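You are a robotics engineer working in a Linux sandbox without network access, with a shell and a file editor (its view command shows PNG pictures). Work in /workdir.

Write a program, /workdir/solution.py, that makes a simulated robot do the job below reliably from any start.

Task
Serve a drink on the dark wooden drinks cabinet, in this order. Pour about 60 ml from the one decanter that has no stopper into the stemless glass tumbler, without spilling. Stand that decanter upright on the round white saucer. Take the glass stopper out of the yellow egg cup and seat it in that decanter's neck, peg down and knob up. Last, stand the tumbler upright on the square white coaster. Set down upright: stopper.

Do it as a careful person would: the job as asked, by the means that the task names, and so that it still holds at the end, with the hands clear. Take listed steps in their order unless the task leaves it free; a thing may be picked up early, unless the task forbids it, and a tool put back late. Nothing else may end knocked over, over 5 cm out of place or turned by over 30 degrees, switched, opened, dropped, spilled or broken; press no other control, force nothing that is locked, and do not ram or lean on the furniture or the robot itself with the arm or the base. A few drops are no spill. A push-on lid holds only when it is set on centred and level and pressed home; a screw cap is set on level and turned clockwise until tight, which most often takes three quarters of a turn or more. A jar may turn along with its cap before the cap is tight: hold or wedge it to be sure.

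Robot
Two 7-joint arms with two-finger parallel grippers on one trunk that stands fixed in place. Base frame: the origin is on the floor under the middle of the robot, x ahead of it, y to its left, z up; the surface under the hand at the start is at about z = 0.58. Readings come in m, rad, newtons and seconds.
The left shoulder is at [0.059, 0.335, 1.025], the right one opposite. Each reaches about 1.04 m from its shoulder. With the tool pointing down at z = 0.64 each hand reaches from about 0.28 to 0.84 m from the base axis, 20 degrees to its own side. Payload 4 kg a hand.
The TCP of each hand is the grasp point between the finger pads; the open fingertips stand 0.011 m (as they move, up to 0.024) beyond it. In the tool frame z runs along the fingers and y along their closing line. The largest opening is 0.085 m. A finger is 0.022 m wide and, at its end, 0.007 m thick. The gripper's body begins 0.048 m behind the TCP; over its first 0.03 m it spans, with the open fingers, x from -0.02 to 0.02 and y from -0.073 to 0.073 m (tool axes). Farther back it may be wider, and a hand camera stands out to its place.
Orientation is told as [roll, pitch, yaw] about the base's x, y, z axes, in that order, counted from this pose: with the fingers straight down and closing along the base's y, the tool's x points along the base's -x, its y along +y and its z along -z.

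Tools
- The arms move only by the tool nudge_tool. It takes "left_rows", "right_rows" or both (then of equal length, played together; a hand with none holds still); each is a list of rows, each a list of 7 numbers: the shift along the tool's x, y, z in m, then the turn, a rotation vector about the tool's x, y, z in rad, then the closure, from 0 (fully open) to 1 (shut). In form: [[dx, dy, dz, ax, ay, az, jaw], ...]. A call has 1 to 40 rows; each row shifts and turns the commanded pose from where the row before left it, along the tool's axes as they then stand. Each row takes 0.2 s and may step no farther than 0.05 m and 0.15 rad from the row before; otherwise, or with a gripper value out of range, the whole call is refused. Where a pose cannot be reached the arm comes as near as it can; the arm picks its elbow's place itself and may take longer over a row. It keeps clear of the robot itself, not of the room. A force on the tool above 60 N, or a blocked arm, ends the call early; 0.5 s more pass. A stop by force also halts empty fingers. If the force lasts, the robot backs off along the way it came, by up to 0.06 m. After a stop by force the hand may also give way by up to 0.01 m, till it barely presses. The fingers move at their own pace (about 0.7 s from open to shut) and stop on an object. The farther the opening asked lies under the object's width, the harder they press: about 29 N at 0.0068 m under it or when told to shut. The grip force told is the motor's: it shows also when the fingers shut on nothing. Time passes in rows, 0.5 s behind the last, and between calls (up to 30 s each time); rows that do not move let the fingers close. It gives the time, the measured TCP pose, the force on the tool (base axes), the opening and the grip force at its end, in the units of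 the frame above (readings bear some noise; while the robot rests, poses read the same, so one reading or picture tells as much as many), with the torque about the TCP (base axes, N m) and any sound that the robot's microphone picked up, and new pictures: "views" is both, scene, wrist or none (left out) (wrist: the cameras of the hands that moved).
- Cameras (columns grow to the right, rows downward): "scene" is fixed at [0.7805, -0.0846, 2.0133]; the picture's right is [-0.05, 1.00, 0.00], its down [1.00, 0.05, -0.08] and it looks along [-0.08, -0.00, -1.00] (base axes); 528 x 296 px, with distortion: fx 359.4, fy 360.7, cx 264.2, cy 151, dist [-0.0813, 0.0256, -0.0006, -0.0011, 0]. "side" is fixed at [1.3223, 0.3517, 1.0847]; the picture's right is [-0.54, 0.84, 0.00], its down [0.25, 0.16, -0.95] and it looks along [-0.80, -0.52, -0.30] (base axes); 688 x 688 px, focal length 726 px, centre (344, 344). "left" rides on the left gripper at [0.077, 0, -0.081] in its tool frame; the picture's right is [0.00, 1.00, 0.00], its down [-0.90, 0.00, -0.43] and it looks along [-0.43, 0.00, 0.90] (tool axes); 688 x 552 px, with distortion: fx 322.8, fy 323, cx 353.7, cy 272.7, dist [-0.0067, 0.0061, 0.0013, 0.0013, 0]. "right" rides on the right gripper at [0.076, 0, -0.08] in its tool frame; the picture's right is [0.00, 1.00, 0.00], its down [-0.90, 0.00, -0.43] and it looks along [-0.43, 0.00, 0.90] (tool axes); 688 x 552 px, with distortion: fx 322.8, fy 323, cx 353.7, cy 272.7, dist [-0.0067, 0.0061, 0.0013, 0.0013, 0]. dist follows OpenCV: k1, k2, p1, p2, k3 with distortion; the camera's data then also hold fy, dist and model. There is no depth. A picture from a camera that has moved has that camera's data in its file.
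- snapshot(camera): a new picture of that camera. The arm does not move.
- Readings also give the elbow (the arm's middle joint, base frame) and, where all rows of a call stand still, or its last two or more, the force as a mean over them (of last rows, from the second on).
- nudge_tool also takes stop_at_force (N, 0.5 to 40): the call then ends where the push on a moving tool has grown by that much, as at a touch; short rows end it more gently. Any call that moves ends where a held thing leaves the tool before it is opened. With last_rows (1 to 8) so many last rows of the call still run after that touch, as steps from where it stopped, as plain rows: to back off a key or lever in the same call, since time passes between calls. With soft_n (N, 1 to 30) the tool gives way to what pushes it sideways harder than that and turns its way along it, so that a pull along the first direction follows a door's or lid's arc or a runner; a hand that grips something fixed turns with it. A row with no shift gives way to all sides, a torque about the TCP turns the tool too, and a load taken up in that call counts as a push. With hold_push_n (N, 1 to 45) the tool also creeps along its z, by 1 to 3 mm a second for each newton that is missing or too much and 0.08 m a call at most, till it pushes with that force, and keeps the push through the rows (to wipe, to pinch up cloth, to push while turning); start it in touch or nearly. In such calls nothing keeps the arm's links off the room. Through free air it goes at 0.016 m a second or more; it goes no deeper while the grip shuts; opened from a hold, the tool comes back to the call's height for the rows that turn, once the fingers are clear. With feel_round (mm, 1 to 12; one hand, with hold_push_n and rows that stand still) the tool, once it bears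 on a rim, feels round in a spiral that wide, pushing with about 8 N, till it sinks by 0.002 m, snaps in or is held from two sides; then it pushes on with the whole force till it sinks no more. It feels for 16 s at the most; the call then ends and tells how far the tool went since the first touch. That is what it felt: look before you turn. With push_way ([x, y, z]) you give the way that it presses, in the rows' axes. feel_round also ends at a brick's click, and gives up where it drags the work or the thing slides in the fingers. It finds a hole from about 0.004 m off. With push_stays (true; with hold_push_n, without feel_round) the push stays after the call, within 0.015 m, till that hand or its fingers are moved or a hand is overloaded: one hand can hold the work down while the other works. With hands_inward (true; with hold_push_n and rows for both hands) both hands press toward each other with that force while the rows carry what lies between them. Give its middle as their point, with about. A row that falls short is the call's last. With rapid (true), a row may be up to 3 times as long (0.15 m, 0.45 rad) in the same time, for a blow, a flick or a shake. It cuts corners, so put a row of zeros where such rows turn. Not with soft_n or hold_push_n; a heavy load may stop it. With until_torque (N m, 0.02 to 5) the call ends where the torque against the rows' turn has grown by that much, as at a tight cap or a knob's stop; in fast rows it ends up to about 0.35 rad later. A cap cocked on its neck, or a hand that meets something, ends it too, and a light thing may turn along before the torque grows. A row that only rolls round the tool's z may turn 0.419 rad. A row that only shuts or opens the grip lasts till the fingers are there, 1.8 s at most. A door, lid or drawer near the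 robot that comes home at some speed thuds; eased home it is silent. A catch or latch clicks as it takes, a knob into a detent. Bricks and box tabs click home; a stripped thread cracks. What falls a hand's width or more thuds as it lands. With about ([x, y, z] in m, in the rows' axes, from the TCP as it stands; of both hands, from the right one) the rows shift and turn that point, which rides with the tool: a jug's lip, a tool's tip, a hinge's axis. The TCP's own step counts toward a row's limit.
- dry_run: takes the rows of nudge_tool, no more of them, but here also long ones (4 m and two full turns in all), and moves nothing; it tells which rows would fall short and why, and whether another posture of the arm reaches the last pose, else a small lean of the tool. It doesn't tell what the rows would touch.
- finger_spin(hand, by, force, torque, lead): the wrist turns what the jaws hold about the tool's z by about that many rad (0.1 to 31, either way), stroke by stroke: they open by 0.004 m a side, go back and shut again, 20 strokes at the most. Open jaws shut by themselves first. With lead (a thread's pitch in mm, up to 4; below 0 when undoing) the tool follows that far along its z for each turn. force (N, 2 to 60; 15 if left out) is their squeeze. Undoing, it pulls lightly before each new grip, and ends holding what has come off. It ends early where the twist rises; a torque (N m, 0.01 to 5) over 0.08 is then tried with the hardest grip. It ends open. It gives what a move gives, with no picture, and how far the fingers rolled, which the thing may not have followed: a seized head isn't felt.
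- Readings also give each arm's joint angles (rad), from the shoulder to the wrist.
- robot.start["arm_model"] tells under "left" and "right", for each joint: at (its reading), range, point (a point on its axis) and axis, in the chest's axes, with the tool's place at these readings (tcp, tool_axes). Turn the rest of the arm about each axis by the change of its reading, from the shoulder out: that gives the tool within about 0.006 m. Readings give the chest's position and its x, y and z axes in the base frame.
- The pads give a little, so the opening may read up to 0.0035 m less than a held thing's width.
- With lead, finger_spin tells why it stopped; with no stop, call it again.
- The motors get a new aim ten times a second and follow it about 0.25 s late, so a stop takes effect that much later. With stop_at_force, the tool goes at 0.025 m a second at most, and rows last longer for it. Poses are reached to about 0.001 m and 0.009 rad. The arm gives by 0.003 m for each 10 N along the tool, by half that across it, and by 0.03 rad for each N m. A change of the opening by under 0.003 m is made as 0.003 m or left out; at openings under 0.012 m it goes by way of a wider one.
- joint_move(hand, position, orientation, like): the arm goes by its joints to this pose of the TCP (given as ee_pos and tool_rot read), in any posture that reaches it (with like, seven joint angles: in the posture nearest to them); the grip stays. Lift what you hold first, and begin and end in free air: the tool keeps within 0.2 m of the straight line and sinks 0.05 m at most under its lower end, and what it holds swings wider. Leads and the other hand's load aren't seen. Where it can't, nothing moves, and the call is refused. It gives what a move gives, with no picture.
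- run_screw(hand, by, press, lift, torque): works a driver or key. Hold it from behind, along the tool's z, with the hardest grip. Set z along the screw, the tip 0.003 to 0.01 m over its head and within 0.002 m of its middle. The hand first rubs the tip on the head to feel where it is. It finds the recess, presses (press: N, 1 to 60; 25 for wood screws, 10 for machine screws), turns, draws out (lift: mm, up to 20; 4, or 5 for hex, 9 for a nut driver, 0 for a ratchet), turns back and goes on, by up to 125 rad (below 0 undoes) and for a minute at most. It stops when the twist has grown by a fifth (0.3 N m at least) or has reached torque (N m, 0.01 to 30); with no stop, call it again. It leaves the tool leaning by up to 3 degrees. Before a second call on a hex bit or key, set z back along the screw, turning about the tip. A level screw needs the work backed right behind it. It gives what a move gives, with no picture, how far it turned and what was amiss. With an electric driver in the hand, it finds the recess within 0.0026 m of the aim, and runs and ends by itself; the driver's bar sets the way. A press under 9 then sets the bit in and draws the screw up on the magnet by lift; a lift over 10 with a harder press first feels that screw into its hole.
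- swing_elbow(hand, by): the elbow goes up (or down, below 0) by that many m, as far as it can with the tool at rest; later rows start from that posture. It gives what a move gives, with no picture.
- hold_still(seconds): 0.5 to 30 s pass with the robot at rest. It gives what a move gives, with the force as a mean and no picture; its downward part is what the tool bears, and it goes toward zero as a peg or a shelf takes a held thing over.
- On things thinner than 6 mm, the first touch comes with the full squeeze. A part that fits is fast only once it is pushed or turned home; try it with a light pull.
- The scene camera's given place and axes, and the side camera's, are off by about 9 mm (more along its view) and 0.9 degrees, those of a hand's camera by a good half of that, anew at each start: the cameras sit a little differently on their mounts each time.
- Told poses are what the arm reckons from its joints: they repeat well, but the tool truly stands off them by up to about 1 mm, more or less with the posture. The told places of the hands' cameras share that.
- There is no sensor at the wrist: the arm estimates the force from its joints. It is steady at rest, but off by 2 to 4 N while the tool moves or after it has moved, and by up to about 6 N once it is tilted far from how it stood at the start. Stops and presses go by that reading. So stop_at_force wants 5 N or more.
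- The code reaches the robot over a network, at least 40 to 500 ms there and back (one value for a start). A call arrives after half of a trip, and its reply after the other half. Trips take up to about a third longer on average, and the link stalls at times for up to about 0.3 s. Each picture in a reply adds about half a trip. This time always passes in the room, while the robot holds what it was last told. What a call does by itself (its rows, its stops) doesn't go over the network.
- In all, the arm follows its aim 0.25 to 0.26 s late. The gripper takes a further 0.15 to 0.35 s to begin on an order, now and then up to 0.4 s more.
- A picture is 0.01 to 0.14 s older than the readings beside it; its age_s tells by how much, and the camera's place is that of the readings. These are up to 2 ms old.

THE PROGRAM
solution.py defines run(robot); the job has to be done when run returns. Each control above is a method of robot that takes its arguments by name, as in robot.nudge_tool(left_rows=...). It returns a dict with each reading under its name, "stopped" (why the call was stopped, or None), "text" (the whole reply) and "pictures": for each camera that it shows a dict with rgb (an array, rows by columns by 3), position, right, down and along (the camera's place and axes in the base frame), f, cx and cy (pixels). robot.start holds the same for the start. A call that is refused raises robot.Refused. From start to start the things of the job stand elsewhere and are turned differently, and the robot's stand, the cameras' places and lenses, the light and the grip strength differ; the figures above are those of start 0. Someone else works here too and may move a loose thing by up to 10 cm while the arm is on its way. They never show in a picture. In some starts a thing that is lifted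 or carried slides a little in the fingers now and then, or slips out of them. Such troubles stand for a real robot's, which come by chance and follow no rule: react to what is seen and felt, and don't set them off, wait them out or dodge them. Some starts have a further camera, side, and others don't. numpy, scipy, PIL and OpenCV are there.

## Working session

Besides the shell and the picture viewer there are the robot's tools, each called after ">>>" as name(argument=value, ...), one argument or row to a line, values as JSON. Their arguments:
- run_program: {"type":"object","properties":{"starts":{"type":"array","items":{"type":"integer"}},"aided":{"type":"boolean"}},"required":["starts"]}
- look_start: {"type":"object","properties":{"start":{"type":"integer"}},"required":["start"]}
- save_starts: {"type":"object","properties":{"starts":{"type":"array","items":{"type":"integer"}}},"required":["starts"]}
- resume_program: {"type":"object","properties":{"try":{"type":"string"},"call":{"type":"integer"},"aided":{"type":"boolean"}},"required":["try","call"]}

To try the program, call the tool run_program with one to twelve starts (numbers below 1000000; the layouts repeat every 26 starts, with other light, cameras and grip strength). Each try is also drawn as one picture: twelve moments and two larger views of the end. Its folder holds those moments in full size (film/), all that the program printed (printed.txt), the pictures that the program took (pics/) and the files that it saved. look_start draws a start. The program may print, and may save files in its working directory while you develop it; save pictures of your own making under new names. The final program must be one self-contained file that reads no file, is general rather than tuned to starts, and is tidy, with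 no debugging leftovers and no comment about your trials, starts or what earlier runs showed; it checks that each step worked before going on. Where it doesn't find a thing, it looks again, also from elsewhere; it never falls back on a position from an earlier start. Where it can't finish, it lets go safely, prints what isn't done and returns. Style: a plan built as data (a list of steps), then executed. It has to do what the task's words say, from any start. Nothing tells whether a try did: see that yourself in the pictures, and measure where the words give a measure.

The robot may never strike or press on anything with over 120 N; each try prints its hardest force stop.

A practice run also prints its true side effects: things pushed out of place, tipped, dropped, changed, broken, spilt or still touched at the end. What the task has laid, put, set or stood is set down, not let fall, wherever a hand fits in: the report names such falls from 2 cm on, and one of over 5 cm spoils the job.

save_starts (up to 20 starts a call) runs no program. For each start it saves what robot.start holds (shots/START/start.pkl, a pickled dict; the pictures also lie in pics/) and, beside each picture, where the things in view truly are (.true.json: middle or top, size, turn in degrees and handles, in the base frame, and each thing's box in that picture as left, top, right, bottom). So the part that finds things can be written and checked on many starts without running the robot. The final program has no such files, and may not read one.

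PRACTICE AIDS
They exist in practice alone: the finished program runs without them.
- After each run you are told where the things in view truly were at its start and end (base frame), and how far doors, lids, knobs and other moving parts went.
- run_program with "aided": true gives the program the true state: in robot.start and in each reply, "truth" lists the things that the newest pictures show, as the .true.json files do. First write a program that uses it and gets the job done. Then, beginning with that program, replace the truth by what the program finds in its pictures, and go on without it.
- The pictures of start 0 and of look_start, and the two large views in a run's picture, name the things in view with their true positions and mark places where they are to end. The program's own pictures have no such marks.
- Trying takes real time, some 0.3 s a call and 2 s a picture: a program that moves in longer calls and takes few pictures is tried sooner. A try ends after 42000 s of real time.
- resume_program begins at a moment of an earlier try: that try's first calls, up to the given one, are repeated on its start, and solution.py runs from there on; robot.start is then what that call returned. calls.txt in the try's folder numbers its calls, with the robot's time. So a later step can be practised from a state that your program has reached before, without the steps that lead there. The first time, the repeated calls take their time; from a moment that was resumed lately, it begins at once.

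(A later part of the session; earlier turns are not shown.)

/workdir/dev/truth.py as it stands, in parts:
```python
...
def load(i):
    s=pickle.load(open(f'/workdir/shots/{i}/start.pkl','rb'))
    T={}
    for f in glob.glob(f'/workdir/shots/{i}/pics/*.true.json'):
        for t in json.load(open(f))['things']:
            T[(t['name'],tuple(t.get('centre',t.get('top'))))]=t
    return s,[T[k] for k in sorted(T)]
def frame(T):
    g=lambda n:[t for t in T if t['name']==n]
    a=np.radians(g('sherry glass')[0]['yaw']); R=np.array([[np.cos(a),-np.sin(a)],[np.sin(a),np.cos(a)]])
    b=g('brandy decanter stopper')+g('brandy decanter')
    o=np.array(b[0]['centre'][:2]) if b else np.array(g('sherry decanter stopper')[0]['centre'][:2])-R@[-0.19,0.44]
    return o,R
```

View /tmp/m0.png

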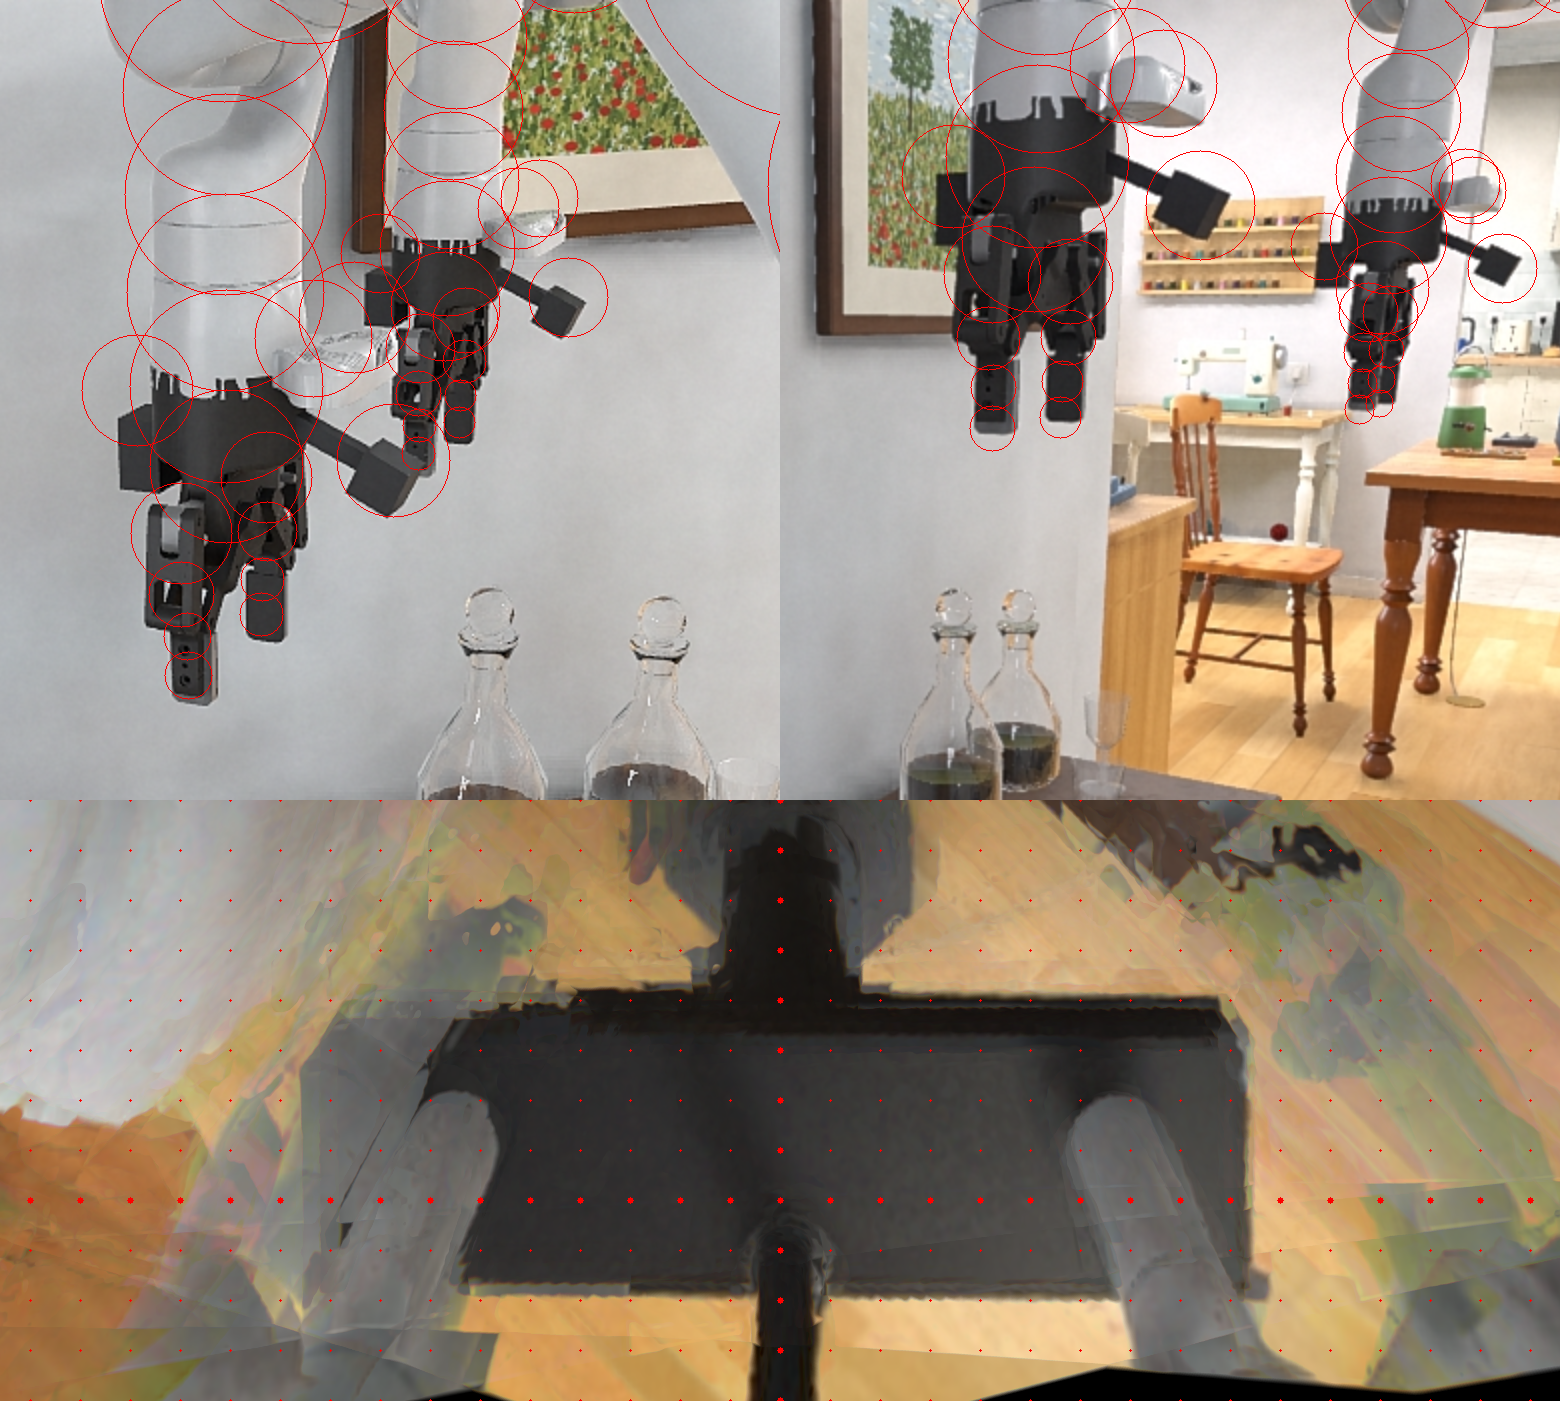

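```bash
cd /workdir && ls -la . dev src runs && cat src/a_head.py src/c_arm.py
```

```text
.:
total 44
drwxr-xr-x  8 agent agent 4096 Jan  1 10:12 .
drwxr-xr-x 22 root  root  4096 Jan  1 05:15 ..
drwxr-xr-x  2 agent agent 4096 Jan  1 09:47 dev
drwxr-xr-x  2 agent agent 4096 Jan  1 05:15 pics
drwxr-xr-x  7 agent agent 4096 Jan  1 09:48 runs
drwxr-xr-x 28 agent agent 4096 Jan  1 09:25 shots
-rw-r--r--  1 agent agent 8823 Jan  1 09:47 solution.py
drwxr-xr-x  2 agent agent 4096 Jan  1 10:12 src
drwxr-xr-x  3 agent agent 4096 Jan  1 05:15 start0

dev:
total 44
drwxr-xr-x 2 agent agent 4096 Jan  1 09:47 .
drwxr-xr-x 8 agent agent 4096 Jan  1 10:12 ..
-rw-r--r-- 1 agent agent 3585 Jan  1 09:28 base.py
-rw-r--r-- 1 agent agent 1691 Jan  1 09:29 e1.py
-rw-r--r-- 1 agent agent 2216 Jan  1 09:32 e2.py
-rw-r--r-- 1 agent agent 2234 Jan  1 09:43 e3.py
-rw-r--r-- 1 agent agent 3070 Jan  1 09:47 e4.py
-rw-r--r-- 1 agent agent 2168 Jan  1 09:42 kin0.py
-rw-r--r-- 1 agent agent  713 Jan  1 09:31 mont.py
-rw-r--r-- 1 agent agent  691 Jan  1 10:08 truth.py
-rw-r--r-- 1 agent agent 1155 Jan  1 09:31 vis0.py

runs:
total 28
drwxr-xr-x 7 agent agent 4096 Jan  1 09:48 .
drwxr-xr-x 8 agent agent 4096 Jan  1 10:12 ..
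drwxr-xr-x 4 agent agent 4096 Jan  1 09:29 003_start0
drwxr-xr-x 4 agent agent 4096 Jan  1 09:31 004_start0
drwxr-xr-x 4 agent agent 4096 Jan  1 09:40 005_start0
drwxr-xr-x 4 agent agent 4096 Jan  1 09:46 006_start0
drwxr-xr-x 4 agent agent 4096 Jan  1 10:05 007_start0

src:
total 20
drwxr-xr-x 2 agent agent 4096 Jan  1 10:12 .
drwxr-xr-x 8 agent agent 4096 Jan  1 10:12 ..
-rw-r--r-- 1 agent agent 2671 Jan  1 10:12 a_head.py
-rw-r--r-- 1 agent agent 6466 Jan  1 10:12 c_arm.py
"""Serve a drink on the drinks cabinet.

The program finds the cabinet in the scene picture, surveys its top with the hand cameras and
finds each thing by the outline that its shape must have there. Every motion is tried out on a
model of the arms (reach, joint ranges, shoulder torque, clearance) before it is made. One hand
pours while the other one watches the level in the tumbler. The job itself is the list PLAN.

Lengths are in metres, in the base frame. Headings, dips, tilts and swivels are in degrees.
"""
import warnings
from collections import namedtuple
from dataclasses import dataclass, field, replace
from itertools import product

import cv2
import numpy as np
from scipy.optimize import least_squares
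from scipy.spatial.transform import Rotation

HANDS = ("left", "right")
UP = np.array([0.0, 0.0, 1.0])
TOP = 0.58                          # height of the cabinet's top
CABINET = np.array([0.20, 0.48])    # half its depth and half its length


class Trouble(Exception):
    """A step cannot go on as planned."""


# ------------------------------------------------------------------------------------ geometry

TOOL_DOWN = np.diag([-1.0, 1.0, -1.0])


def unit(v):
    return v / np.linalg.norm(v, axis=-1, keepdims=True)


def dot(a, b):
    return np.sum(a * b, axis=-1)


def apart(a, b):
    """Distance between two places, seen from above."""
    return float(np.hypot(a[0] - b[0], a[1] - b[1]))


def at_height(place, z):
    return np.array([place[0], place[1], z])


def level(heading):
    return np.array([np.cos(np.radians(heading)), np.sin(np.radians(heading)), 0.0])


def bearing(v):
    return float(np.degrees(np.arctan2(v[1], v[0])))


def turn(vector):
    return cv2.Rodrigues(np.asarray(vector, float))[0]


def turn_between(a, b):
    """Rotation vector, in the axes of a, that takes a to b."""
    return Rotation.from_matrix(np.swapaxes(a, -1, -2) @ b).as_rotvec()


def facing(heading, dip):
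    """Tool axes with the fingers along the heading, dipped, closing level, the camera on top."""
    h, d = np.radians(heading), np.radians(dip)
    ch, sh, cd, sd = np.cos(h), np.sin(h), np.cos(d), np.sin(d)
    return np.array([[ch * sd, sh, ch * cd], [sh * sd, -ch, sh * cd], [cd, 0.0, -sd]])


def axes_of(angles):
    return Rotation.from_euler("xyz", angles).as_matrix() @ TOOL_DOWN


def angles_of(axes):
    with warnings.catch_warnings():
        warnings.simplefilter("ignore")
        return Rotation.from_matrix(axes @ TOOL_DOWN).as_euler("xyz")


def ring(radius, z, count):
    a = np.linspace(0, 2 * np.pi, count, endpoint=False)
    return np.column_stack([radius * np.cos(a), radius * np.sin(a), np.full(count, z)])


# ------------------------------------------------------------------------------------ the arms

# Balls that cover the hand: x, y, z in the tool frame, the radius, and how far y follows the jaw.
HAND_BALLS = np.array(
    [(0, 0, z, 0.047, 0) for z in (-0.26, -0.215, -0.17, -0.125)]
    + [(0, 0, -0.085, 0.038, 0), (0.086, 0, -0.098, 0.027, 0), (-0.048, 0, -0.118, 0.028, 0)]
    + [(x, side * y, z, r, side * follows) for side in (-1, 1) for x, y, z, r, follows in (
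        (0.055, 0.026, -0.158, 0.027, 0), (0, 0.040, -0.066, 0.024, 0.25), (0, 0.014, -0.036, 0.016, 0.9),
        (0, 0.003, -0.012, 0.012, 1), (0, 0.003, 0.008, 0.012, 1))])
# Balls that cover the links: from which joint to which, how far along, and the radius.
LINK_BALLS = [(1, 3, t, 0.055) for t in (0.4, 0.6, 0.8)] + [(1, 3, 1.0, 0.066)] + [
    (3, 5, t, 0.05) for t in (0.25, 0.5, 0.75)] + [(3, 5, 1.0, 0.056)]
# Masses of the links and the hand (kg), placed the same way; 7 stands for the TCP.
LINK_MASSES = [(1, 3, 0.51, 2.33), (3, 5, 0.50, 1.61), (5, 7, 0.45, 2.18)]
SHOULDER_TORQUE = 34.8              # N m that the shoulder lifts with, reckoned by these masses
OPENING = 0.085


class Arm:
    """Kinematics of one arm, for many postures at a time (the first axis of every array)."""

    def __init__(self, model, chest):
        self.rest = np.array(model["at"])
        self.low, self.high = np.array(model["range"]).T
        self.points = np.vstack([model["point"], model["tcp"]]) + chest
        self.axes = unit(np.array(model["axis"]))
        self.tool = np.array(model["tool_axes"]).T
        self.skews = [np.cross(np.eye(3), axis) for axis in self.axes]
        points, axes, tool = self.forward(np.zeros((1, 7)))
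        self.upright_tool = tool[0]
        self.senses = np.sign(axes[0].sum(axis=1))
        self.shoulder = at_height(points[0, 0], points[0, 1, 2])
        self.lengths = np.diff(points[0, 1::2, 2])

    def forward(self, q):
        """Joint points with the TCP last, joint axes, and the tool's axes."""
        axes_now = np.tile(np.eye(3), (len(q), 1, 1))
        points, axes = [np.tile(self.points[0], (len(q), 1))], []
        for i, skew in enumerate(self.skews):
            a = (q[:, i] - self.rest[i])[:, None, None]
            axes.append(axes_now @ self.axes[i])
            axes_now = axes_now @ (np.eye(3) + np.sin(a) * skew + (1 - np.cos(a)) * (skew @ skew))
            points.append(points[-1] + axes_now @ (self.points[i + 1] - self.points[i]))
        return np.stack(points, 1), np.stack(axes, 1), axes_now @ self.tool

    def pose(self, q):
        points, _, tool = self.forward(np.array([q]))
        return points[0, 7], tool[0]

    def elbow_circle(self, wrist):
        """The way to the wrist, and up and left across it."""
        along = unit(wrist - self.shoulder)
        up = unit(UP - along * along[:, 2:])
        return along, up, np.cross(up, along)

    def swivel(self, q):
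        """How far the elbow stands round from its highest place, to the left above zero."""
        points = self.forward(q)[0]
        _, up, left = self.elbow_circle(points[:, 5])
        elbow = points[:, 3] - self.shoulder
        return np.degrees(np.arctan2(dot(elbow, left), dot(elbow, up)))

    def approach(self, q, position, axes, rounds=2):
        """The least joint motion to a pose, as the robot makes it; also what is left of the way."""
        for _ in range(rounds):
            points, joints, tool = self.forward(q)
            error = np.hstack([position - points[:, 7], 0.5 * np.cross(tool, axes, axis=1).sum(axis=2)])
            moves = np.concatenate([np.cross(joints, points[:, 7:] - points[:, :7]), joints], axis=2)
            square = np.swapaxes(moves, 1, 2) @ moves + 1e-5 * np.eye(6)
            q = q + (moves @ np.linalg.solve(square, error[:, :, None]))[:, :, 0]
        return q, np.abs(error).max(axis=1)

    def posture(self, position, axes, swivel, like=None):
        """Joint angles for poses with the elbow at given swivels, and whether they reach."""
        upper, fore, hand = self.lengths
        wrist = position - hand * axes[:, :, 2]
        span = np.linalg.norm(wrist - self.shoulder, axis=1, keepdims=True)
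        along, up, left = self.elbow_circle(wrist)
        ahead = np.clip((span ** 2 + upper ** 2 - fore ** 2) / (2 * span), -upper, upper - 1e-4)
        s = np.radians(swivel)[:, None]
        elbow = ahead * along + np.sqrt(upper ** 2 - ahead ** 2) * (np.cos(s) * up + np.sin(s) * left)
        frame, angles = np.tile(np.eye(3), (len(position), 1, 1)), []
        for link in (elbow, wrist - self.shoulder - elbow, axes[:, :, 2]):
            x, y, z = (unit(link)[:, None] @ frame)[:, 0].T
            pair = np.column_stack([np.arctan2(y, x), np.arctan2(np.hypot(x, y), z)])
            if len(angles) == 4:
                flip = np.cos(pair[:, 0] - (0 if like is None else like[:, 4] * self.senses[4])) < 0
                pair[flip] = pair[flip] * [1, -1] - np.sign(pair[flip]) * [np.pi, 0]
            frame = frame @ Rotation.from_euler("ZY", pair).as_matrix()
            angles += list(pair.T)
        rest = np.swapaxes(frame, 1, 2) @ axes @ self.upright_tool.T
        q = np.column_stack(angles + [np.arctan2(rest[:, 1, 0], rest[:, 0, 0])]) * self.senses
        q, error = self.approach(q, position, axes, rounds=4)
        return q, (error < 0.002) & (span[:, 0] < upper + fore)

    def range_left(self, q):
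        """Radians to the nearest end of a joint's range; a straight elbow counts as one."""
        return np.minimum(np.minimum(q - self.low, self.high - q).min(axis=1), q[:, 3] - 0.2)

    @staticmethod
    def balls(points, tool, opening):
        """Middles and radii of the balls that cover arm and hand."""
        links = np.stack([points[:, a] + t * (points[:, b] - points[:, a]) for a, b, t, _ in LINK_BALLS], 1)
        hand = HAND_BALLS[:, :3] + np.outer(HAND_BALLS[:, 4], [0, opening / 2, 0])
        middles = np.concatenate([links, points[:, 7:] + hand @ np.swapaxes(tool, 1, 2)], axis=1)
        return middles, np.concatenate([[ball[3] for ball in LINK_BALLS], HAND_BALLS[:, 3]])

    @staticmethod
    def shoulder_torque(points, joints, weight, weight_at):
        moment = weight * (weight_at - points[:, 1])
        for a, b, t, mass in LINK_MASSES:
            moment = moment + 9.81 * mass * (points[:, a] + t * (points[:, b] - points[:, a]) - points[:, 1])
        return np.abs(dot(np.cross(moment, UP), joints[:, 1]))
```

```bash
cd /workdir && cat dev/truth.py dev/vis0.py dev/base.py dev/e4.py dev/mont.py
```

```text
import pickle, json, glob, numpy as np
def load(i):
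    s=pickle.load(open(f'/workdir/shots/{i}/start.pkl','rb'))
    T={}
    for f in glob.glob(f'/workdir/shots/{i}/pics/*.true.json'):
        for t in json.load(open(f))['things']:
            T[(t['name'],tuple(t.get('centre',t.get('top'))))]=t
    return s,[T[k] for k in sorted(T)]
def frame(T):
    g=lambda n:[t for t in T if t['name']==n]
    a=np.radians(g('sherry glass')[0]['yaw']); R=np.array([[np.cos(a),-np.sin(a)],[np.sin(a),np.cos(a)]])
    b=g('brandy decanter stopper')+g('brandy decanter')
    o=np.array(b[0]['centre'][:2]) if b else np.array(g('sherry decanter stopper')[0]['centre'][:2])-R@[-0.19,0.44]
    return o,R
import numpy as np, cv2, pickle
def project(c,P):
    d=np.asarray(P,float)-np.asarray(c['position'])
    z=d@np.asarray(c['along']); x=d@np.asarray(c['right'])/z; y=d@np.asarray(c['down'])/z
    k1,k2,p1,p2,k3=c.get('dist',np.zeros(5)); r2=x*x+y*y; g=1+r2*(k1+r2*(k2+r2*k3))
    xd=x*g+2*p1*x*y+p2*(r2+2*x*x); yd=y*g+p1*(r2+2*y*y)+2*p2*x*y
    return np.stack([c['f']*xd+c['cx'],c.get('fy',c['f'])*yd+c['cy']],-1)
def sideview(c,xy,w=0.07,z0=0.57,z1=0.80,s=5000,grid=True):
    d=np.array([xy[0],xy[1],0])-np.asarray(c['position'])*[1,1,0]; d/=np.linalg.norm(d); r=np.array([d[1],-d[0],0])
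    a=np.arange(-w,w,1/s); z=np.arange(z1,z0,-1/s)
    P=np.array([xy[0],xy[1],0])+a[None,:,None]*r+z[:,None,None]*np.array([0,0,1.])
    uv=project(c,P).astype(np.float32)
    im=cv2.remap(np.ascontiguousarray(c['rgb'][:,:,::-1]),uv[...,0],uv[...,1],cv2.INTER_CUBIC)
    if grid:
      for zz in np.arange(0.58,z1,0.01):
        y=int((z1-zz)*s); cv2.line(im,(0,y),(30,y),(0,0,255),1); cv2.putText(im,'%d'%round((zz-0.58)*1000),(32,y+4),0,0.4,(0,0,255))
        for aa in np.arange(-0.06,0.061,0.01): cv2.circle(im,(int((aa+w)*s),y),1,(0,0,255),-1)
    return im
import pickle, time
import cv2
import numpy as np
from scipy.spatial.transform import Rotation as Rot

R0 = np.diag([-1.0, 1.0, -1.0])
def rot_of(rpy): return Rot.from_euler("xyz", rpy).as_matrix() @ R0
def rpy_of(R):
    import warnings
    with warnings.catch_warnings():
        warnings.simplefilter("ignore")
        return Rot.from_matrix(R @ R0).as_euler("xyz")
def turn(v): return Rot.from_rotvec(v).as_matrix()
def rotvec(R): return Rot.from_matrix(R).as_rotvec()
def unit(v): v = np.asarray(v, float); return v / np.linalg.norm(v)
def facing(heading, dip, roll=0.0):
    """tool z toward heading, dipped; camera on top for roll 0"""
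    h, d = np.radians(heading), np.radians(dip)
    z = np.array([np.cos(h)*np.cos(d), np.sin(h)*np.cos(d), -np.sin(d)])
    x = np.array([np.cos(h)*np.sin(d), np.sin(h)*np.sin(d), np.cos(d)])
    return np.column_stack([x, np.cross(z, x), z]) @ turn([0, 0, np.radians(roll)])
CAM_P = np.array([0.0765, 0, -0.081]); CAM_A = unit([-0.43, 0, 0.903])
def view_pose(target, heading, dip, dist, roll=0):
    """tool pose whose camera looks at target along heading/dip"""
    Rc = facing(heading, dip, roll)
    R = Rc @ turn([0, np.arctan2(0.43, 0.903), 0])
    c = np.asarray(target) - Rc[:, 2] * dist
    return c - R @ CAM_P, R

class Dev:
    def __init__(s, robot):
        s.r = robot; s.last = robot.start; s.jaw = {"left": 0.0, "right": 0.0}; s.log = []; s.shots = []
    def pose(s, h): return np.array(s.last[h + "_ee_pos"]), rot_of(s.last[h + "_tool_rot"])
    def note(s, r, tag=""):
        s.last = {**s.last, **r}
        s.log.append((tag, {k: v for k, v in r.items() if k != "pictures"}))
        for c, p in (r.get("pictures") or {}).items():
            s.shots.append(dict(p, cam=c, tag=tag, truth=r.get("truth"), state={k: v for k, v in s.last.items() if k.startswith(("left", "right", "t")) and k not in ("text", "truth")}))
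        if r.get("stopped"): print("STOPPED", tag, r["stopped"])
        return r
    def rows(s, h, way, step=0.04, ang=0.12, start=None):
        p, R = start or s.pose(h); out = []
        for p1, R1 in way:
            rv = rotvec(R.T @ R1); d = np.asarray(p1) - p
            n = int(max(1, np.ceil(np.linalg.norm(d) / step), np.ceil(np.linalg.norm(rv) / ang)))
            for i in range(n):
                out.append([*(R.T @ d / n), *(rv / n), s.jaw[h]]); R = R @ turn(rv / n)
            p = np.asarray(p1, float)
        return [[float(x) for x in r] for r in out]
    def go(s, h, way, step=0.04, ang=0.12, tag="", **kw):
        rows = s.rows(h, way, step, ang)
        for i in range(0, len(rows), 40):
            r = s.note(s.r.nudge_tool(**{h + "_rows": rows[i:i + 40]}, **kw), tag)
            if r["stopped"]: break
        p, R = s.pose(h)
        print(f"go {tag} {h} t={r['t']} err {np.round((p-way[-1][0])*1000,1)} mm {np.round(np.degrees(rotvec(way[-1][1].T@R)),2)} q {s.last[h+'_joint angles']} el {s.last[h+'_elbow']} F {s.last[h+'_ft_force']} T {s.last[h+'_wrist_torque']} w {s.last[h+'_gripper_width']} g {s.last[h+'_grip_force']}")
        return r
    def grip(s, h, j):
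        s.jaw[h] = j
        r = s.note(s.r.nudge_tool(**{h + "_rows": [[0, 0, 0, 0, 0, 0, j]]}), "grip")
        print("grip", r[h + "_gripper_width"], r[h + "_grip_force"], r[h + "_ft_force"], r[h + "_wrist_torque"])
        return r
    def snap(s, c, tag=""): return s.note(s.r.snapshot(camera=c), tag)["pictures"][c]
    def save(s): pickle.dump(dict(log=s.log, shots=s.shots), open("dump.pkl", "wb"))
    def truth(s, name):
        return [t for t in s.r.start["truth"] if t["name"] == name]
def run(robot):
    d = Dev(robot)
    try:
        K = Kin(robot.start["arm_model"]["right"], np.array(robot.start["chest position"]))
        KL = Kin(robot.start["arm_model"]["left"], np.array(robot.start["chest position"]))
        dec = np.array(d.truth("sherry decanter")[0]["centre"]); tum = np.array(d.truth("tumbler")[0]["centre"])
        h = "left"
        p, R = d.pose(h); p = p + [-0.05, 0.15, 0.08]
        d.go(h, [(p, R @ turn([0,0,-1.5])), (p, facing(-30, 90))], tag="roll")
        h = "right"
        neck = dec*[1,1,0] + [0,0,0.751]
        Rg = facing(14, 5)
        p, R = d.pose(h); p = p + [0,0,0.05]
        d.go(h, [(p, R @ turn([0,0,1.5])), (p, facing(0, 90))], tag="roll")
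        d.go(h, [(neck - Rg[:,2]*0.15 + [0,0,0.05], Rg)], tag="pre")
        r = d.note(robot.joint_move(hand=h, position=list(neck - Rg[:,2]*0.1), orientation=list(rpy_of(Rg)), like=[0.931,2.152,1.739,1.342,-0.432,-0.609,-1.718]))
        d.go(h, [(neck, Rg)], step=0.02, tag="in")
        d.grip(h, 1.0)
        d.go(h, [(neck + [0,0,0.005], Rg), (neck + [0,0,0.01] - Rg[:,2]*[0.05,0.05,0], Rg), (neck + [0,0,0.06] - Rg[:,2]*[0.1,0.1,0], Rg)], step=0.005, tag="lift", views="wrist")
        print([t for t in d.last["truth"] if t["name"]=="sherry decanter"])
        d.go(h, [(neck + [0,0,0.16] - Rg[:,2]*[0.15,0.15,0], Rg)], step=0.02, tag="up")
        r = d.note(robot.swing_elbow(hand=h, by=0.15)); print(r["text"][380:])
        lipc = Rg.T @ np.array([0,0,0.03])
        head = 28
        side = np.array([np.cos(np.radians(head+90)), np.sin(np.radians(head+90)), 0])  # mouth points this way
        ax = np.cross([0,0,1], side)
        Ru = facing(head, 5)
        lip = lipc + Ru.T @ side * 0.0215
        def pose(th, hgt):
            R = turn(ax*np.radians(th)) @ Ru
            L = tum*[1,1,0] + [0,0,0.672+hgt] - side*0.012 - facing(head,0)[:,2]*0.008
            return L - R @ lip, R
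        d.go(h, [pose(0, 0.26)], step=0.02, tag="over")
        d.go(h, [pose(20, 0.22), pose(40, 0.14), pose(55, 0.09), pose(65,0.07), pose(80,0.05)], step=0.015, ang=0.06, tag="tilt", views="wrist")
        P, R = view_pose(tum - [0,0,0.02], -55, 35, 0.28)
        q = np.array([0.267, 1.62, 0.059, 2.039, 0.461, -1.902, 0.168]); q = KL.swivel(KL.ik(q, P, R, it=100), 0.0); print(q, KL.fk(q)[2][3])
        r = d.note(robot.joint_move(hand="left", position=list(P), orientation=list(rpy_of(R)), like=list(q))); print(r["text"][:300])
        d.snap("side"); d.snap("left", "before")
        for th in range(86, 106, 2):
            d.go(h, [pose(th, 0.042)], step=0.005, ang=0.02, tag=f"t{th}")
            d.snap("left", f"t{th}")
            print(d.note(robot.hold_still(seconds=3))["right_mean force"], [(t["tilt"], t["centre"]) for t in d.last["truth"] if t["name"]=="sherry decanter"])
            d.snap("left", f"t{th}b")
            if th in (94, 100): d.snap("right", f"t{th}"); d.snap("side", f"t{th}")
        d.go(h, [pose(75,0.06)], step=0.015, ang=0.06, tag="back")
        d.snap("left", "end"); d.snap("side", "end")
    finally:
        d.save()
import sys, glob, cv2, numpy as np, os
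def mont(files, out, cols=3, W=520):
    ims=[]
    for f in files:
        im=cv2.imread(f) if isinstance(f,str) else f
        H=int(W*552/688)
        k=min(W/im.shape[1],H/im.shape[0]); r=cv2.resize(im,None,fx=k,fy=k,interpolation=cv2.INTER_AREA)
        c=np.zeros((H,W,3),np.uint8); c[:r.shape[0],:r.shape[1]]=r[:H,:W]
        if isinstance(f,str): cv2.putText(c,os.path.basename(f),(5,20),0,0.6,(0,0,255),2)
        ims.append(c)
    while len(ims)%cols: ims.append(ims[0]*0)
    cv2.imwrite(out,np.vstack([np.hstack(ims[i:i+cols]) for i in range(0,len(ims),cols)]))
if __name__=="__main__":
    mont(sys.argv[3:],sys.argv[1],int(sys.argv[2]),1560//int(sys.argv[2]))
```

View /workdir/start0/pics/000_side.png

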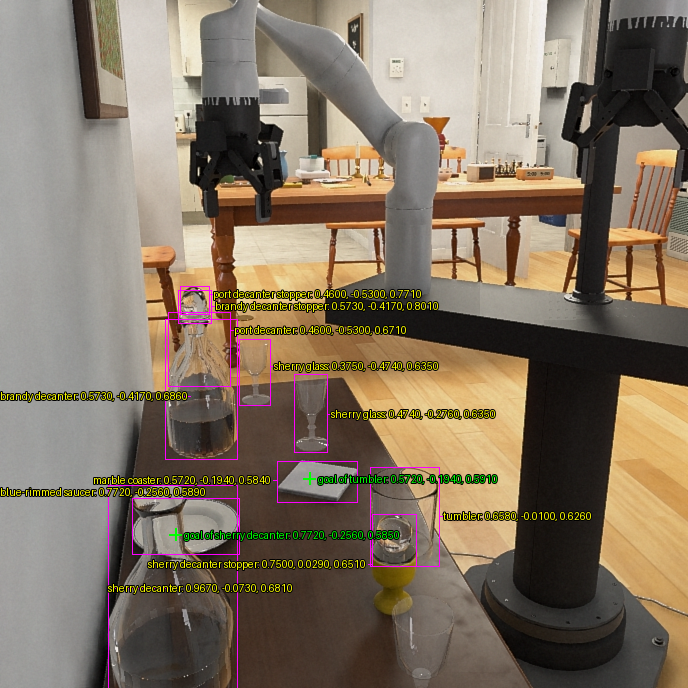

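View /workdir/start0/pics/000_scene.png

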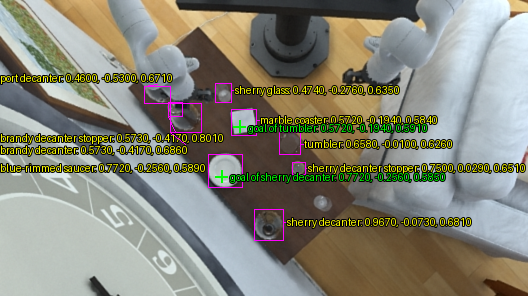

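```bash
cd /workdir && cat > /tmp/lay.py <<'E'
import sys; sys.path.insert(0,'dev')
from truth import *
for i in range(26):
    s,T=load(i); o,R=frame(T)
    c=o+R@[-0.08,0.21]
    f=lambda p:'(%5.2f,%5.2f)'%tuple(R.T@(np.array(p[:2])-c))
    g=lambda n:' '.join(f(t['centre']) for t in T if t['name']==n)
    print(i,'yaw %4.0f'%np.degrees(np.arctan2(R[1,0],R[0,0])),'rob',f([0,0]),'dec',g('sherry decanter'),'tum',g('tumbler'),'sau',g('saucer'),'coa',g('coaster'),'egg',g('egg cup'),'gl',g('sherry glass'), 'side' in s['pictures'])
print(sorted({t['name'] for i in range(26) for t in load(i)[1]}))
print(load(0)[0].keys())
E
python3 /tmp/lay.py
```

```text
Traceback (most recent call last):
  File "/tmp/lay.py", line 8, in <module>
    print(i,'yaw %4.0f'%np.degrees(np.arctan2(R[1,0],R[0,0])),'rob',f([0,0]),'dec',g('sherry decanter'),'tum',g('tumbler'),'sau',g('saucer'),'coa',g('coaster'),'egg',g('egg cup'),'gl',g('sherry glass'), 'side' in s['pictures'])
                                                                                                                                 ~^^^^^^^^^^
  File "/tmp/lay.py", line 7, in <lambda>
    g=lambda n:' '.join(f(t['centre']) for t in T if t['name']==n)
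               ~~~~~~~~^^^^^^^^^^^^^^^^^^^^^^^^^^^^^^^^^^^^^^^^^^^
  File "/tmp/lay.py", line 7, in <genexpr>
    g=lambda n:' '.join(f(t['centre']) for t in T if t['name']==n)
                          ~^^^^^^^^^^
KeyError: 'centre'
```

```bash
cd /workdir && cat > /tmp/lay.py <<'E'
import sys; sys.path.insert(0,'dev')
from truth import *
print(sorted({t['name'] for i in range(26) for t in load(i)[1]}))
for i in range(26):
    s,T=load(i); o,R=frame(T)
    c=o+R@[-0.08,0.21]
    f=lambda p:'(%5.2f,%5.2f)'%tuple(R.T@(np.array(p[:2])-c))
    g=lambda n:' '.join(f(t.get('centre',t.get('top'))) for t in T if t['name']==n)
    print(i,'yaw %4.0f'%np.degrees(np.arctan2(R[1,0],R[0,0])),'rob',f([0,0]),'dec',g('sherry decanter'),'tum',g('tumbler'),'sau',g('blue-rimmed saucer'),'coa',g('marble coaster'),'st',g('sherry decanter stopper'),'gl',g('sherry glass'), 'side' in s['pictures'])
print(load(0)[0].keys())
for t in load(0)[1]: print(t)
E
python3 /tmp/lay.py
```

```text
['blue-rimmed saucer', 'brandy decanter', 'brandy decanter stopper', 'egg cup', 'marble coaster', 'port decanter', 'port decanter stopper', 'saucer', 'sherry decanter', 'sherry decanter stopper', 'sherry glass', 'tumbler']
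0 yaw  -45 rob (-0.62,-0.32) dec ( 0.12, 0.31) tum (-0.15, 0.14) sau ( 0.11, 0.04) coa (-0.08,-0.05) st (-0.11, 0.23) gl (-0.02,-0.39) (-0.09,-0.18) True
1 yaw  -45 rob (-0.62,-0.32) dec (-0.02, 0.34) tum (-0.13, 0.06) sau  coa (-0.06,-0.20) st (-0.11, 0.23) gl (-0.18,-0.18) (-0.18, 0.39) True
2 yaw    0 rob (-0.67,-0.27) dec ( 0.08, 0.43) tum ( 0.12, 0.19) sau  coa (-0.16,-0.07) st (-0.11, 0.23) gl (-0.09,-0.18) (-0.09, 0.39) True
3 yaw  -45 rob (-0.57,-0.37) dec ( 0.08, 0.32) tum (-0.16,-0.07) sau ( 0.12,-0.07) coa (-0.14, 0.12) st (-0.11, 0.23) gl (-0.01,-0.39) (-0.08,-0.18) True
4 yaw    0 rob (-0.67,-0.32) dec ( 0.10, 0.31) tum (-0.12, 0.01) sau  coa (-0.14,-0.15) st (-0.11, 0.23) gl (-0.14,-0.25) (-0.14, 0.32) True
5 yaw  -45 rob (-0.62,-0.32) dec (-0.06, 0.37) tum (-0.15, 0.09) sau ( 0.02, 0.07) coa (-0.17,-0.05) st (-0.11, 0.23) gl (-0.11,-0.39) (-0.18,-0.18) True
6 yaw  -45 rob (-0.67,-0.27) dec ( 0.05, 0.36) tum ( 0.04, 0.18) sau  coa (-0.11, 0.10) st (-0.11, 0.23) gl (-0.07,-0.36) (-0.14,-0.15) True
7 yaw  -45 rob (-0.62,-0.37) dec (-0.03, 0.41) tum ( 0.07, 0.27) sau  coa (-0.05,-0.15) st (-0.11, 0.23) gl (-0.14,-0.21) True
8 yaw  -45 rob (-0.67,-0.32) dec (-0.04, 0.33) tum (-0.09,-0.06) sau  coa (-0.04,-0.28) st (-0.11, 0.23) gl (-0.07,-0.42) (-0.14,-0.21) True
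9 yaw  -45 rob (-0.62,-0.27) dec ( 0.01, 0.43) tum ( 0.05,-0.04) sau  coa (-0.13, 0.03) st (-0.11, 0.23) gl (-0.10,-0.18) True
10 yaw  -45 rob (-0.67,-0.32) dec (-0.01, 0.31) tum ( 0.01,-0.06) sau  coa (-0.15,-0.07) st (-0.11, 0.23) gl (-0.07,-0.43) (-0.14,-0.22) True
11 yaw  -45 rob (-0.62,-0.32) dec ( 0.00, 0.38) tum ( 0.11, 0.14) sau ( 0.06,-0.02) coa (-0.13,-0.08) st (-0.11, 0.23) gl (-0.09,-0.39) (-0.16,-0.18) True
12 yaw    0 rob (-0.62,-0.37) dec ( 0.07, 0.32) tum (-0.16, 0.09) sau  coa (-0.05,-0.30) st (-0.11, 0.23) gl (-0.14,-0.24) (-0.07,-0.45) True
13 yaw  -45 rob (-0.62,-0.27) dec ( 0.07, 0.32) tum (-0.15, 0.14) sau  coa (-0.15,-0.01) st (-0.11, 0.23) gl (-0.07,-0.35) (-0.14,-0.14) True
14 yaw    0 rob (-0.67,-0.32) dec ( 0.07, 0.34) tum (-0.08, 0.33) sau  coa (-0.15,-0.23) st (-0.11, 0.23) gl (-0.14, 0.44) True
15 yaw  -45 rob (-0.67,-0.32) dec (-0.00, 0.35) tum (-0.13, 0.06) sau  coa (-0.14,-0.12) st (-0.11, 0.23) gl (-0.14,-0.25) True
16 yaw  -45 rob (-0.67,-0.27) dec ( 0.01, 0.35) tum ( 0.03, 0.13) sau ( 0.06,-0.06) coa (-0.14,-0.11) st (-0.11, 0.23) gl (-0.07,-0.44) (-0.14,-0.23) True
17 yaw  -45 rob (-0.67,-0.32) dec ( 0.03, 0.28) tum (-0.15, 0.12) sau  coa (-0.13,-0.08) st (-0.11, 0.23) gl (-0.07,-0.45) (-0.14,-0.24) True
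18 yaw    0 rob (-0.57,-0.37) dec ( 0.14, 0.39) tum (-0.10, 0.11) sau  coa (-0.17,-0.18) st (-0.11, 0.23) gl (-0.09, 0.39) (-0.02,-0.39) True
19 yaw  -45 rob (-0.62,-0.32) dec (-0.08, 0.42) tum (-0.02, 0.25) sau  coa (-0.10,-0.07) st (-0.11, 0.23) gl (-0.18,-0.18) True
20 yaw  -45 rob (-0.62,-0.32) dec ( 0.12, 0.29) tum (-0.09, 0.08) sau ( 0.08,-0.04) coa (-0.10,-0.26) st (-0.11, 0.23) gl (-0.07,-0.36) (-0.14,-0.15) True
21 yaw  -45 rob (-0.57,-0.37) dec ( 0.07, 0.32) tum (-0.16,-0.01) sau  coa (-0.12,-0.28) st (-0.11, 0.23) gl (-0.02,-0.39) (-0.09,-0.18) True
22 yaw  -45 rob (-0.62,-0.37) dec (-0.01, 0.41) tum (-0.16, 0.04) sau ( 0.07,-0.05) coa (-0.09,-0.14) st (-0.11, 0.23) gl (-0.07,-0.44) (-0.14,-0.23) True
23 yaw  -45 rob (-0.62,-0.37) dec (-0.04, 0.34) tum (-0.07, 0.13) sau ( 0.12, 0.04) coa (-0.07, 0.03) st (-0.11, 0.23) gl (-0.07,-0.36) (-0.14,-0.15) True
24 yaw  -45 rob (-0.57,-0.32) dec ( 0.09, 0.34) tum (-0.16, 0.07) sau ( 0.12,-0.01) coa (-0.09,-0.07) st (-0.11, 0.23) gl (-0.03,-0.39) (-0.10,-0.18) True
25 yaw    0 rob (-0.67,-0.17) dec ( 0.13, 0.44) tum (-0.16, 0.08) sau  coa (-0.14,-0.13) st (-0.11, 0.23) gl (-0.14, 0.32) True
dict_keys(['stopped', 'text', 't', 'left_ee_pos', 'left_tool_rot', 'left_ft_force', 'left_wrist_torque', 'left_gripper_width', 'left_grip_force', 'left_joint angles', 'left_elbow', 'right_ee_pos', 'right_tool_rot', 'right_ft_force', 'right_wrist_torque', 'right_gripper_width', 'right_grip_force', 'right_joint angles', 'right_elbow', 'chest position', 'chest axes', 'pictures', 'arm_model'])
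{'name': 'blue-rimmed saucer', 'centre': [0.772, -0.256, 0.589], 'size': [0.132, 0.132, 0.017], 'yaw': 59.0, 'tilt': 0, 'foot_top_z': [0.58, 0.597], 'box': [82, 285, 156, 345]}
{'name': 'brandy decanter', 'centre': [0.573, -0.417, 0.686], 'size': [0.104, 0.101, 0.211], 'yaw': -45.0, 'tilt': 0, 'foot_top_z': [0.58, 0.791], 'box': [0, 194, 18, 245]}
{'name': 'brandy decanter stopper', 'centre': [0.573, -0.417, 0.801], 'size': [0.048, 0.048, 0.069], 'yaw': -45.0, 'tilt': 0, 'foot_top_z': [0.766, 0.835]}
{'name': 'marble coaster', 'centre': [0.572, -0.194, 0.584], 'size': [0.09, 0.09, 0.008], 'yaw': 104.0, 'tilt': 0, 'foot_top_z': [0.58, 0.588], 'box': [83, 178, 162, 243]}
{'name': 'port decanter', 'centre': [0.46, -0.53, 0.671], 'size': [0.104, 0.101, 0.181], 'yaw': -45.0, 'tilt': 0, 'foot_top_z': [0.58, 0.761]}
{'name': 'port decanter stopper', 'centre': [0.46, -0.53, 0.771], 'size': [0.048, 0.048, 0.069], 'yaw': -45.0, 'tilt': 0, 'foot_top_z': [0.736, 0.805]}
{'name': 'saucer', 'top': [0.772, -0.256, 0.585], 'size': [0.064, 0.064], 'yaw': 59.0}
{'name': 'sherry decanter', 'centre': [0.967, -0.073, 0.681], 'size': [0.104, 0.101, 0.201], 'yaw': -141.0, 'tilt': 0, 'foot_top_z': [0.58, 0.781], 'box': [180, 374, 258, 490]}
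{'name': 'sherry decanter stopper', 'centre': [0.75, 0.029, 0.651], 'size': [0.048, 0.048, 0.069], 'yaw': -45.0, 'tilt': 0, 'foot_top_z': [0.617, 0.686], 'box': [246, 311, 276, 342]}
{'name': 'sherry glass', 'centre': [0.375, -0.474, 0.635], 'size': [0.052, 0.051, 0.11], 'yaw': -45.0, 'tilt': 0, 'foot_top_z': [0.58, 0.69]}
{'name': 'sherry glass', 'centre': [0.474, -0.276, 0.635], 'size': [0.052, 0.051, 0.11], 'yaw': -45.0, 'tilt': 0, 'foot_top_z': [0.58, 0.69], 'box': [0, 129, 70, 173]}
{'name': 'tumbler', 'centre': [0.658, -0.01, 0.626], 'size': [0.08, 0.078, 0.092], 'yaw': -29.0, 'tilt': 0, 'foot_top_z': [0.58, 0.672], 'box': [198, 240, 263, 305]}
```

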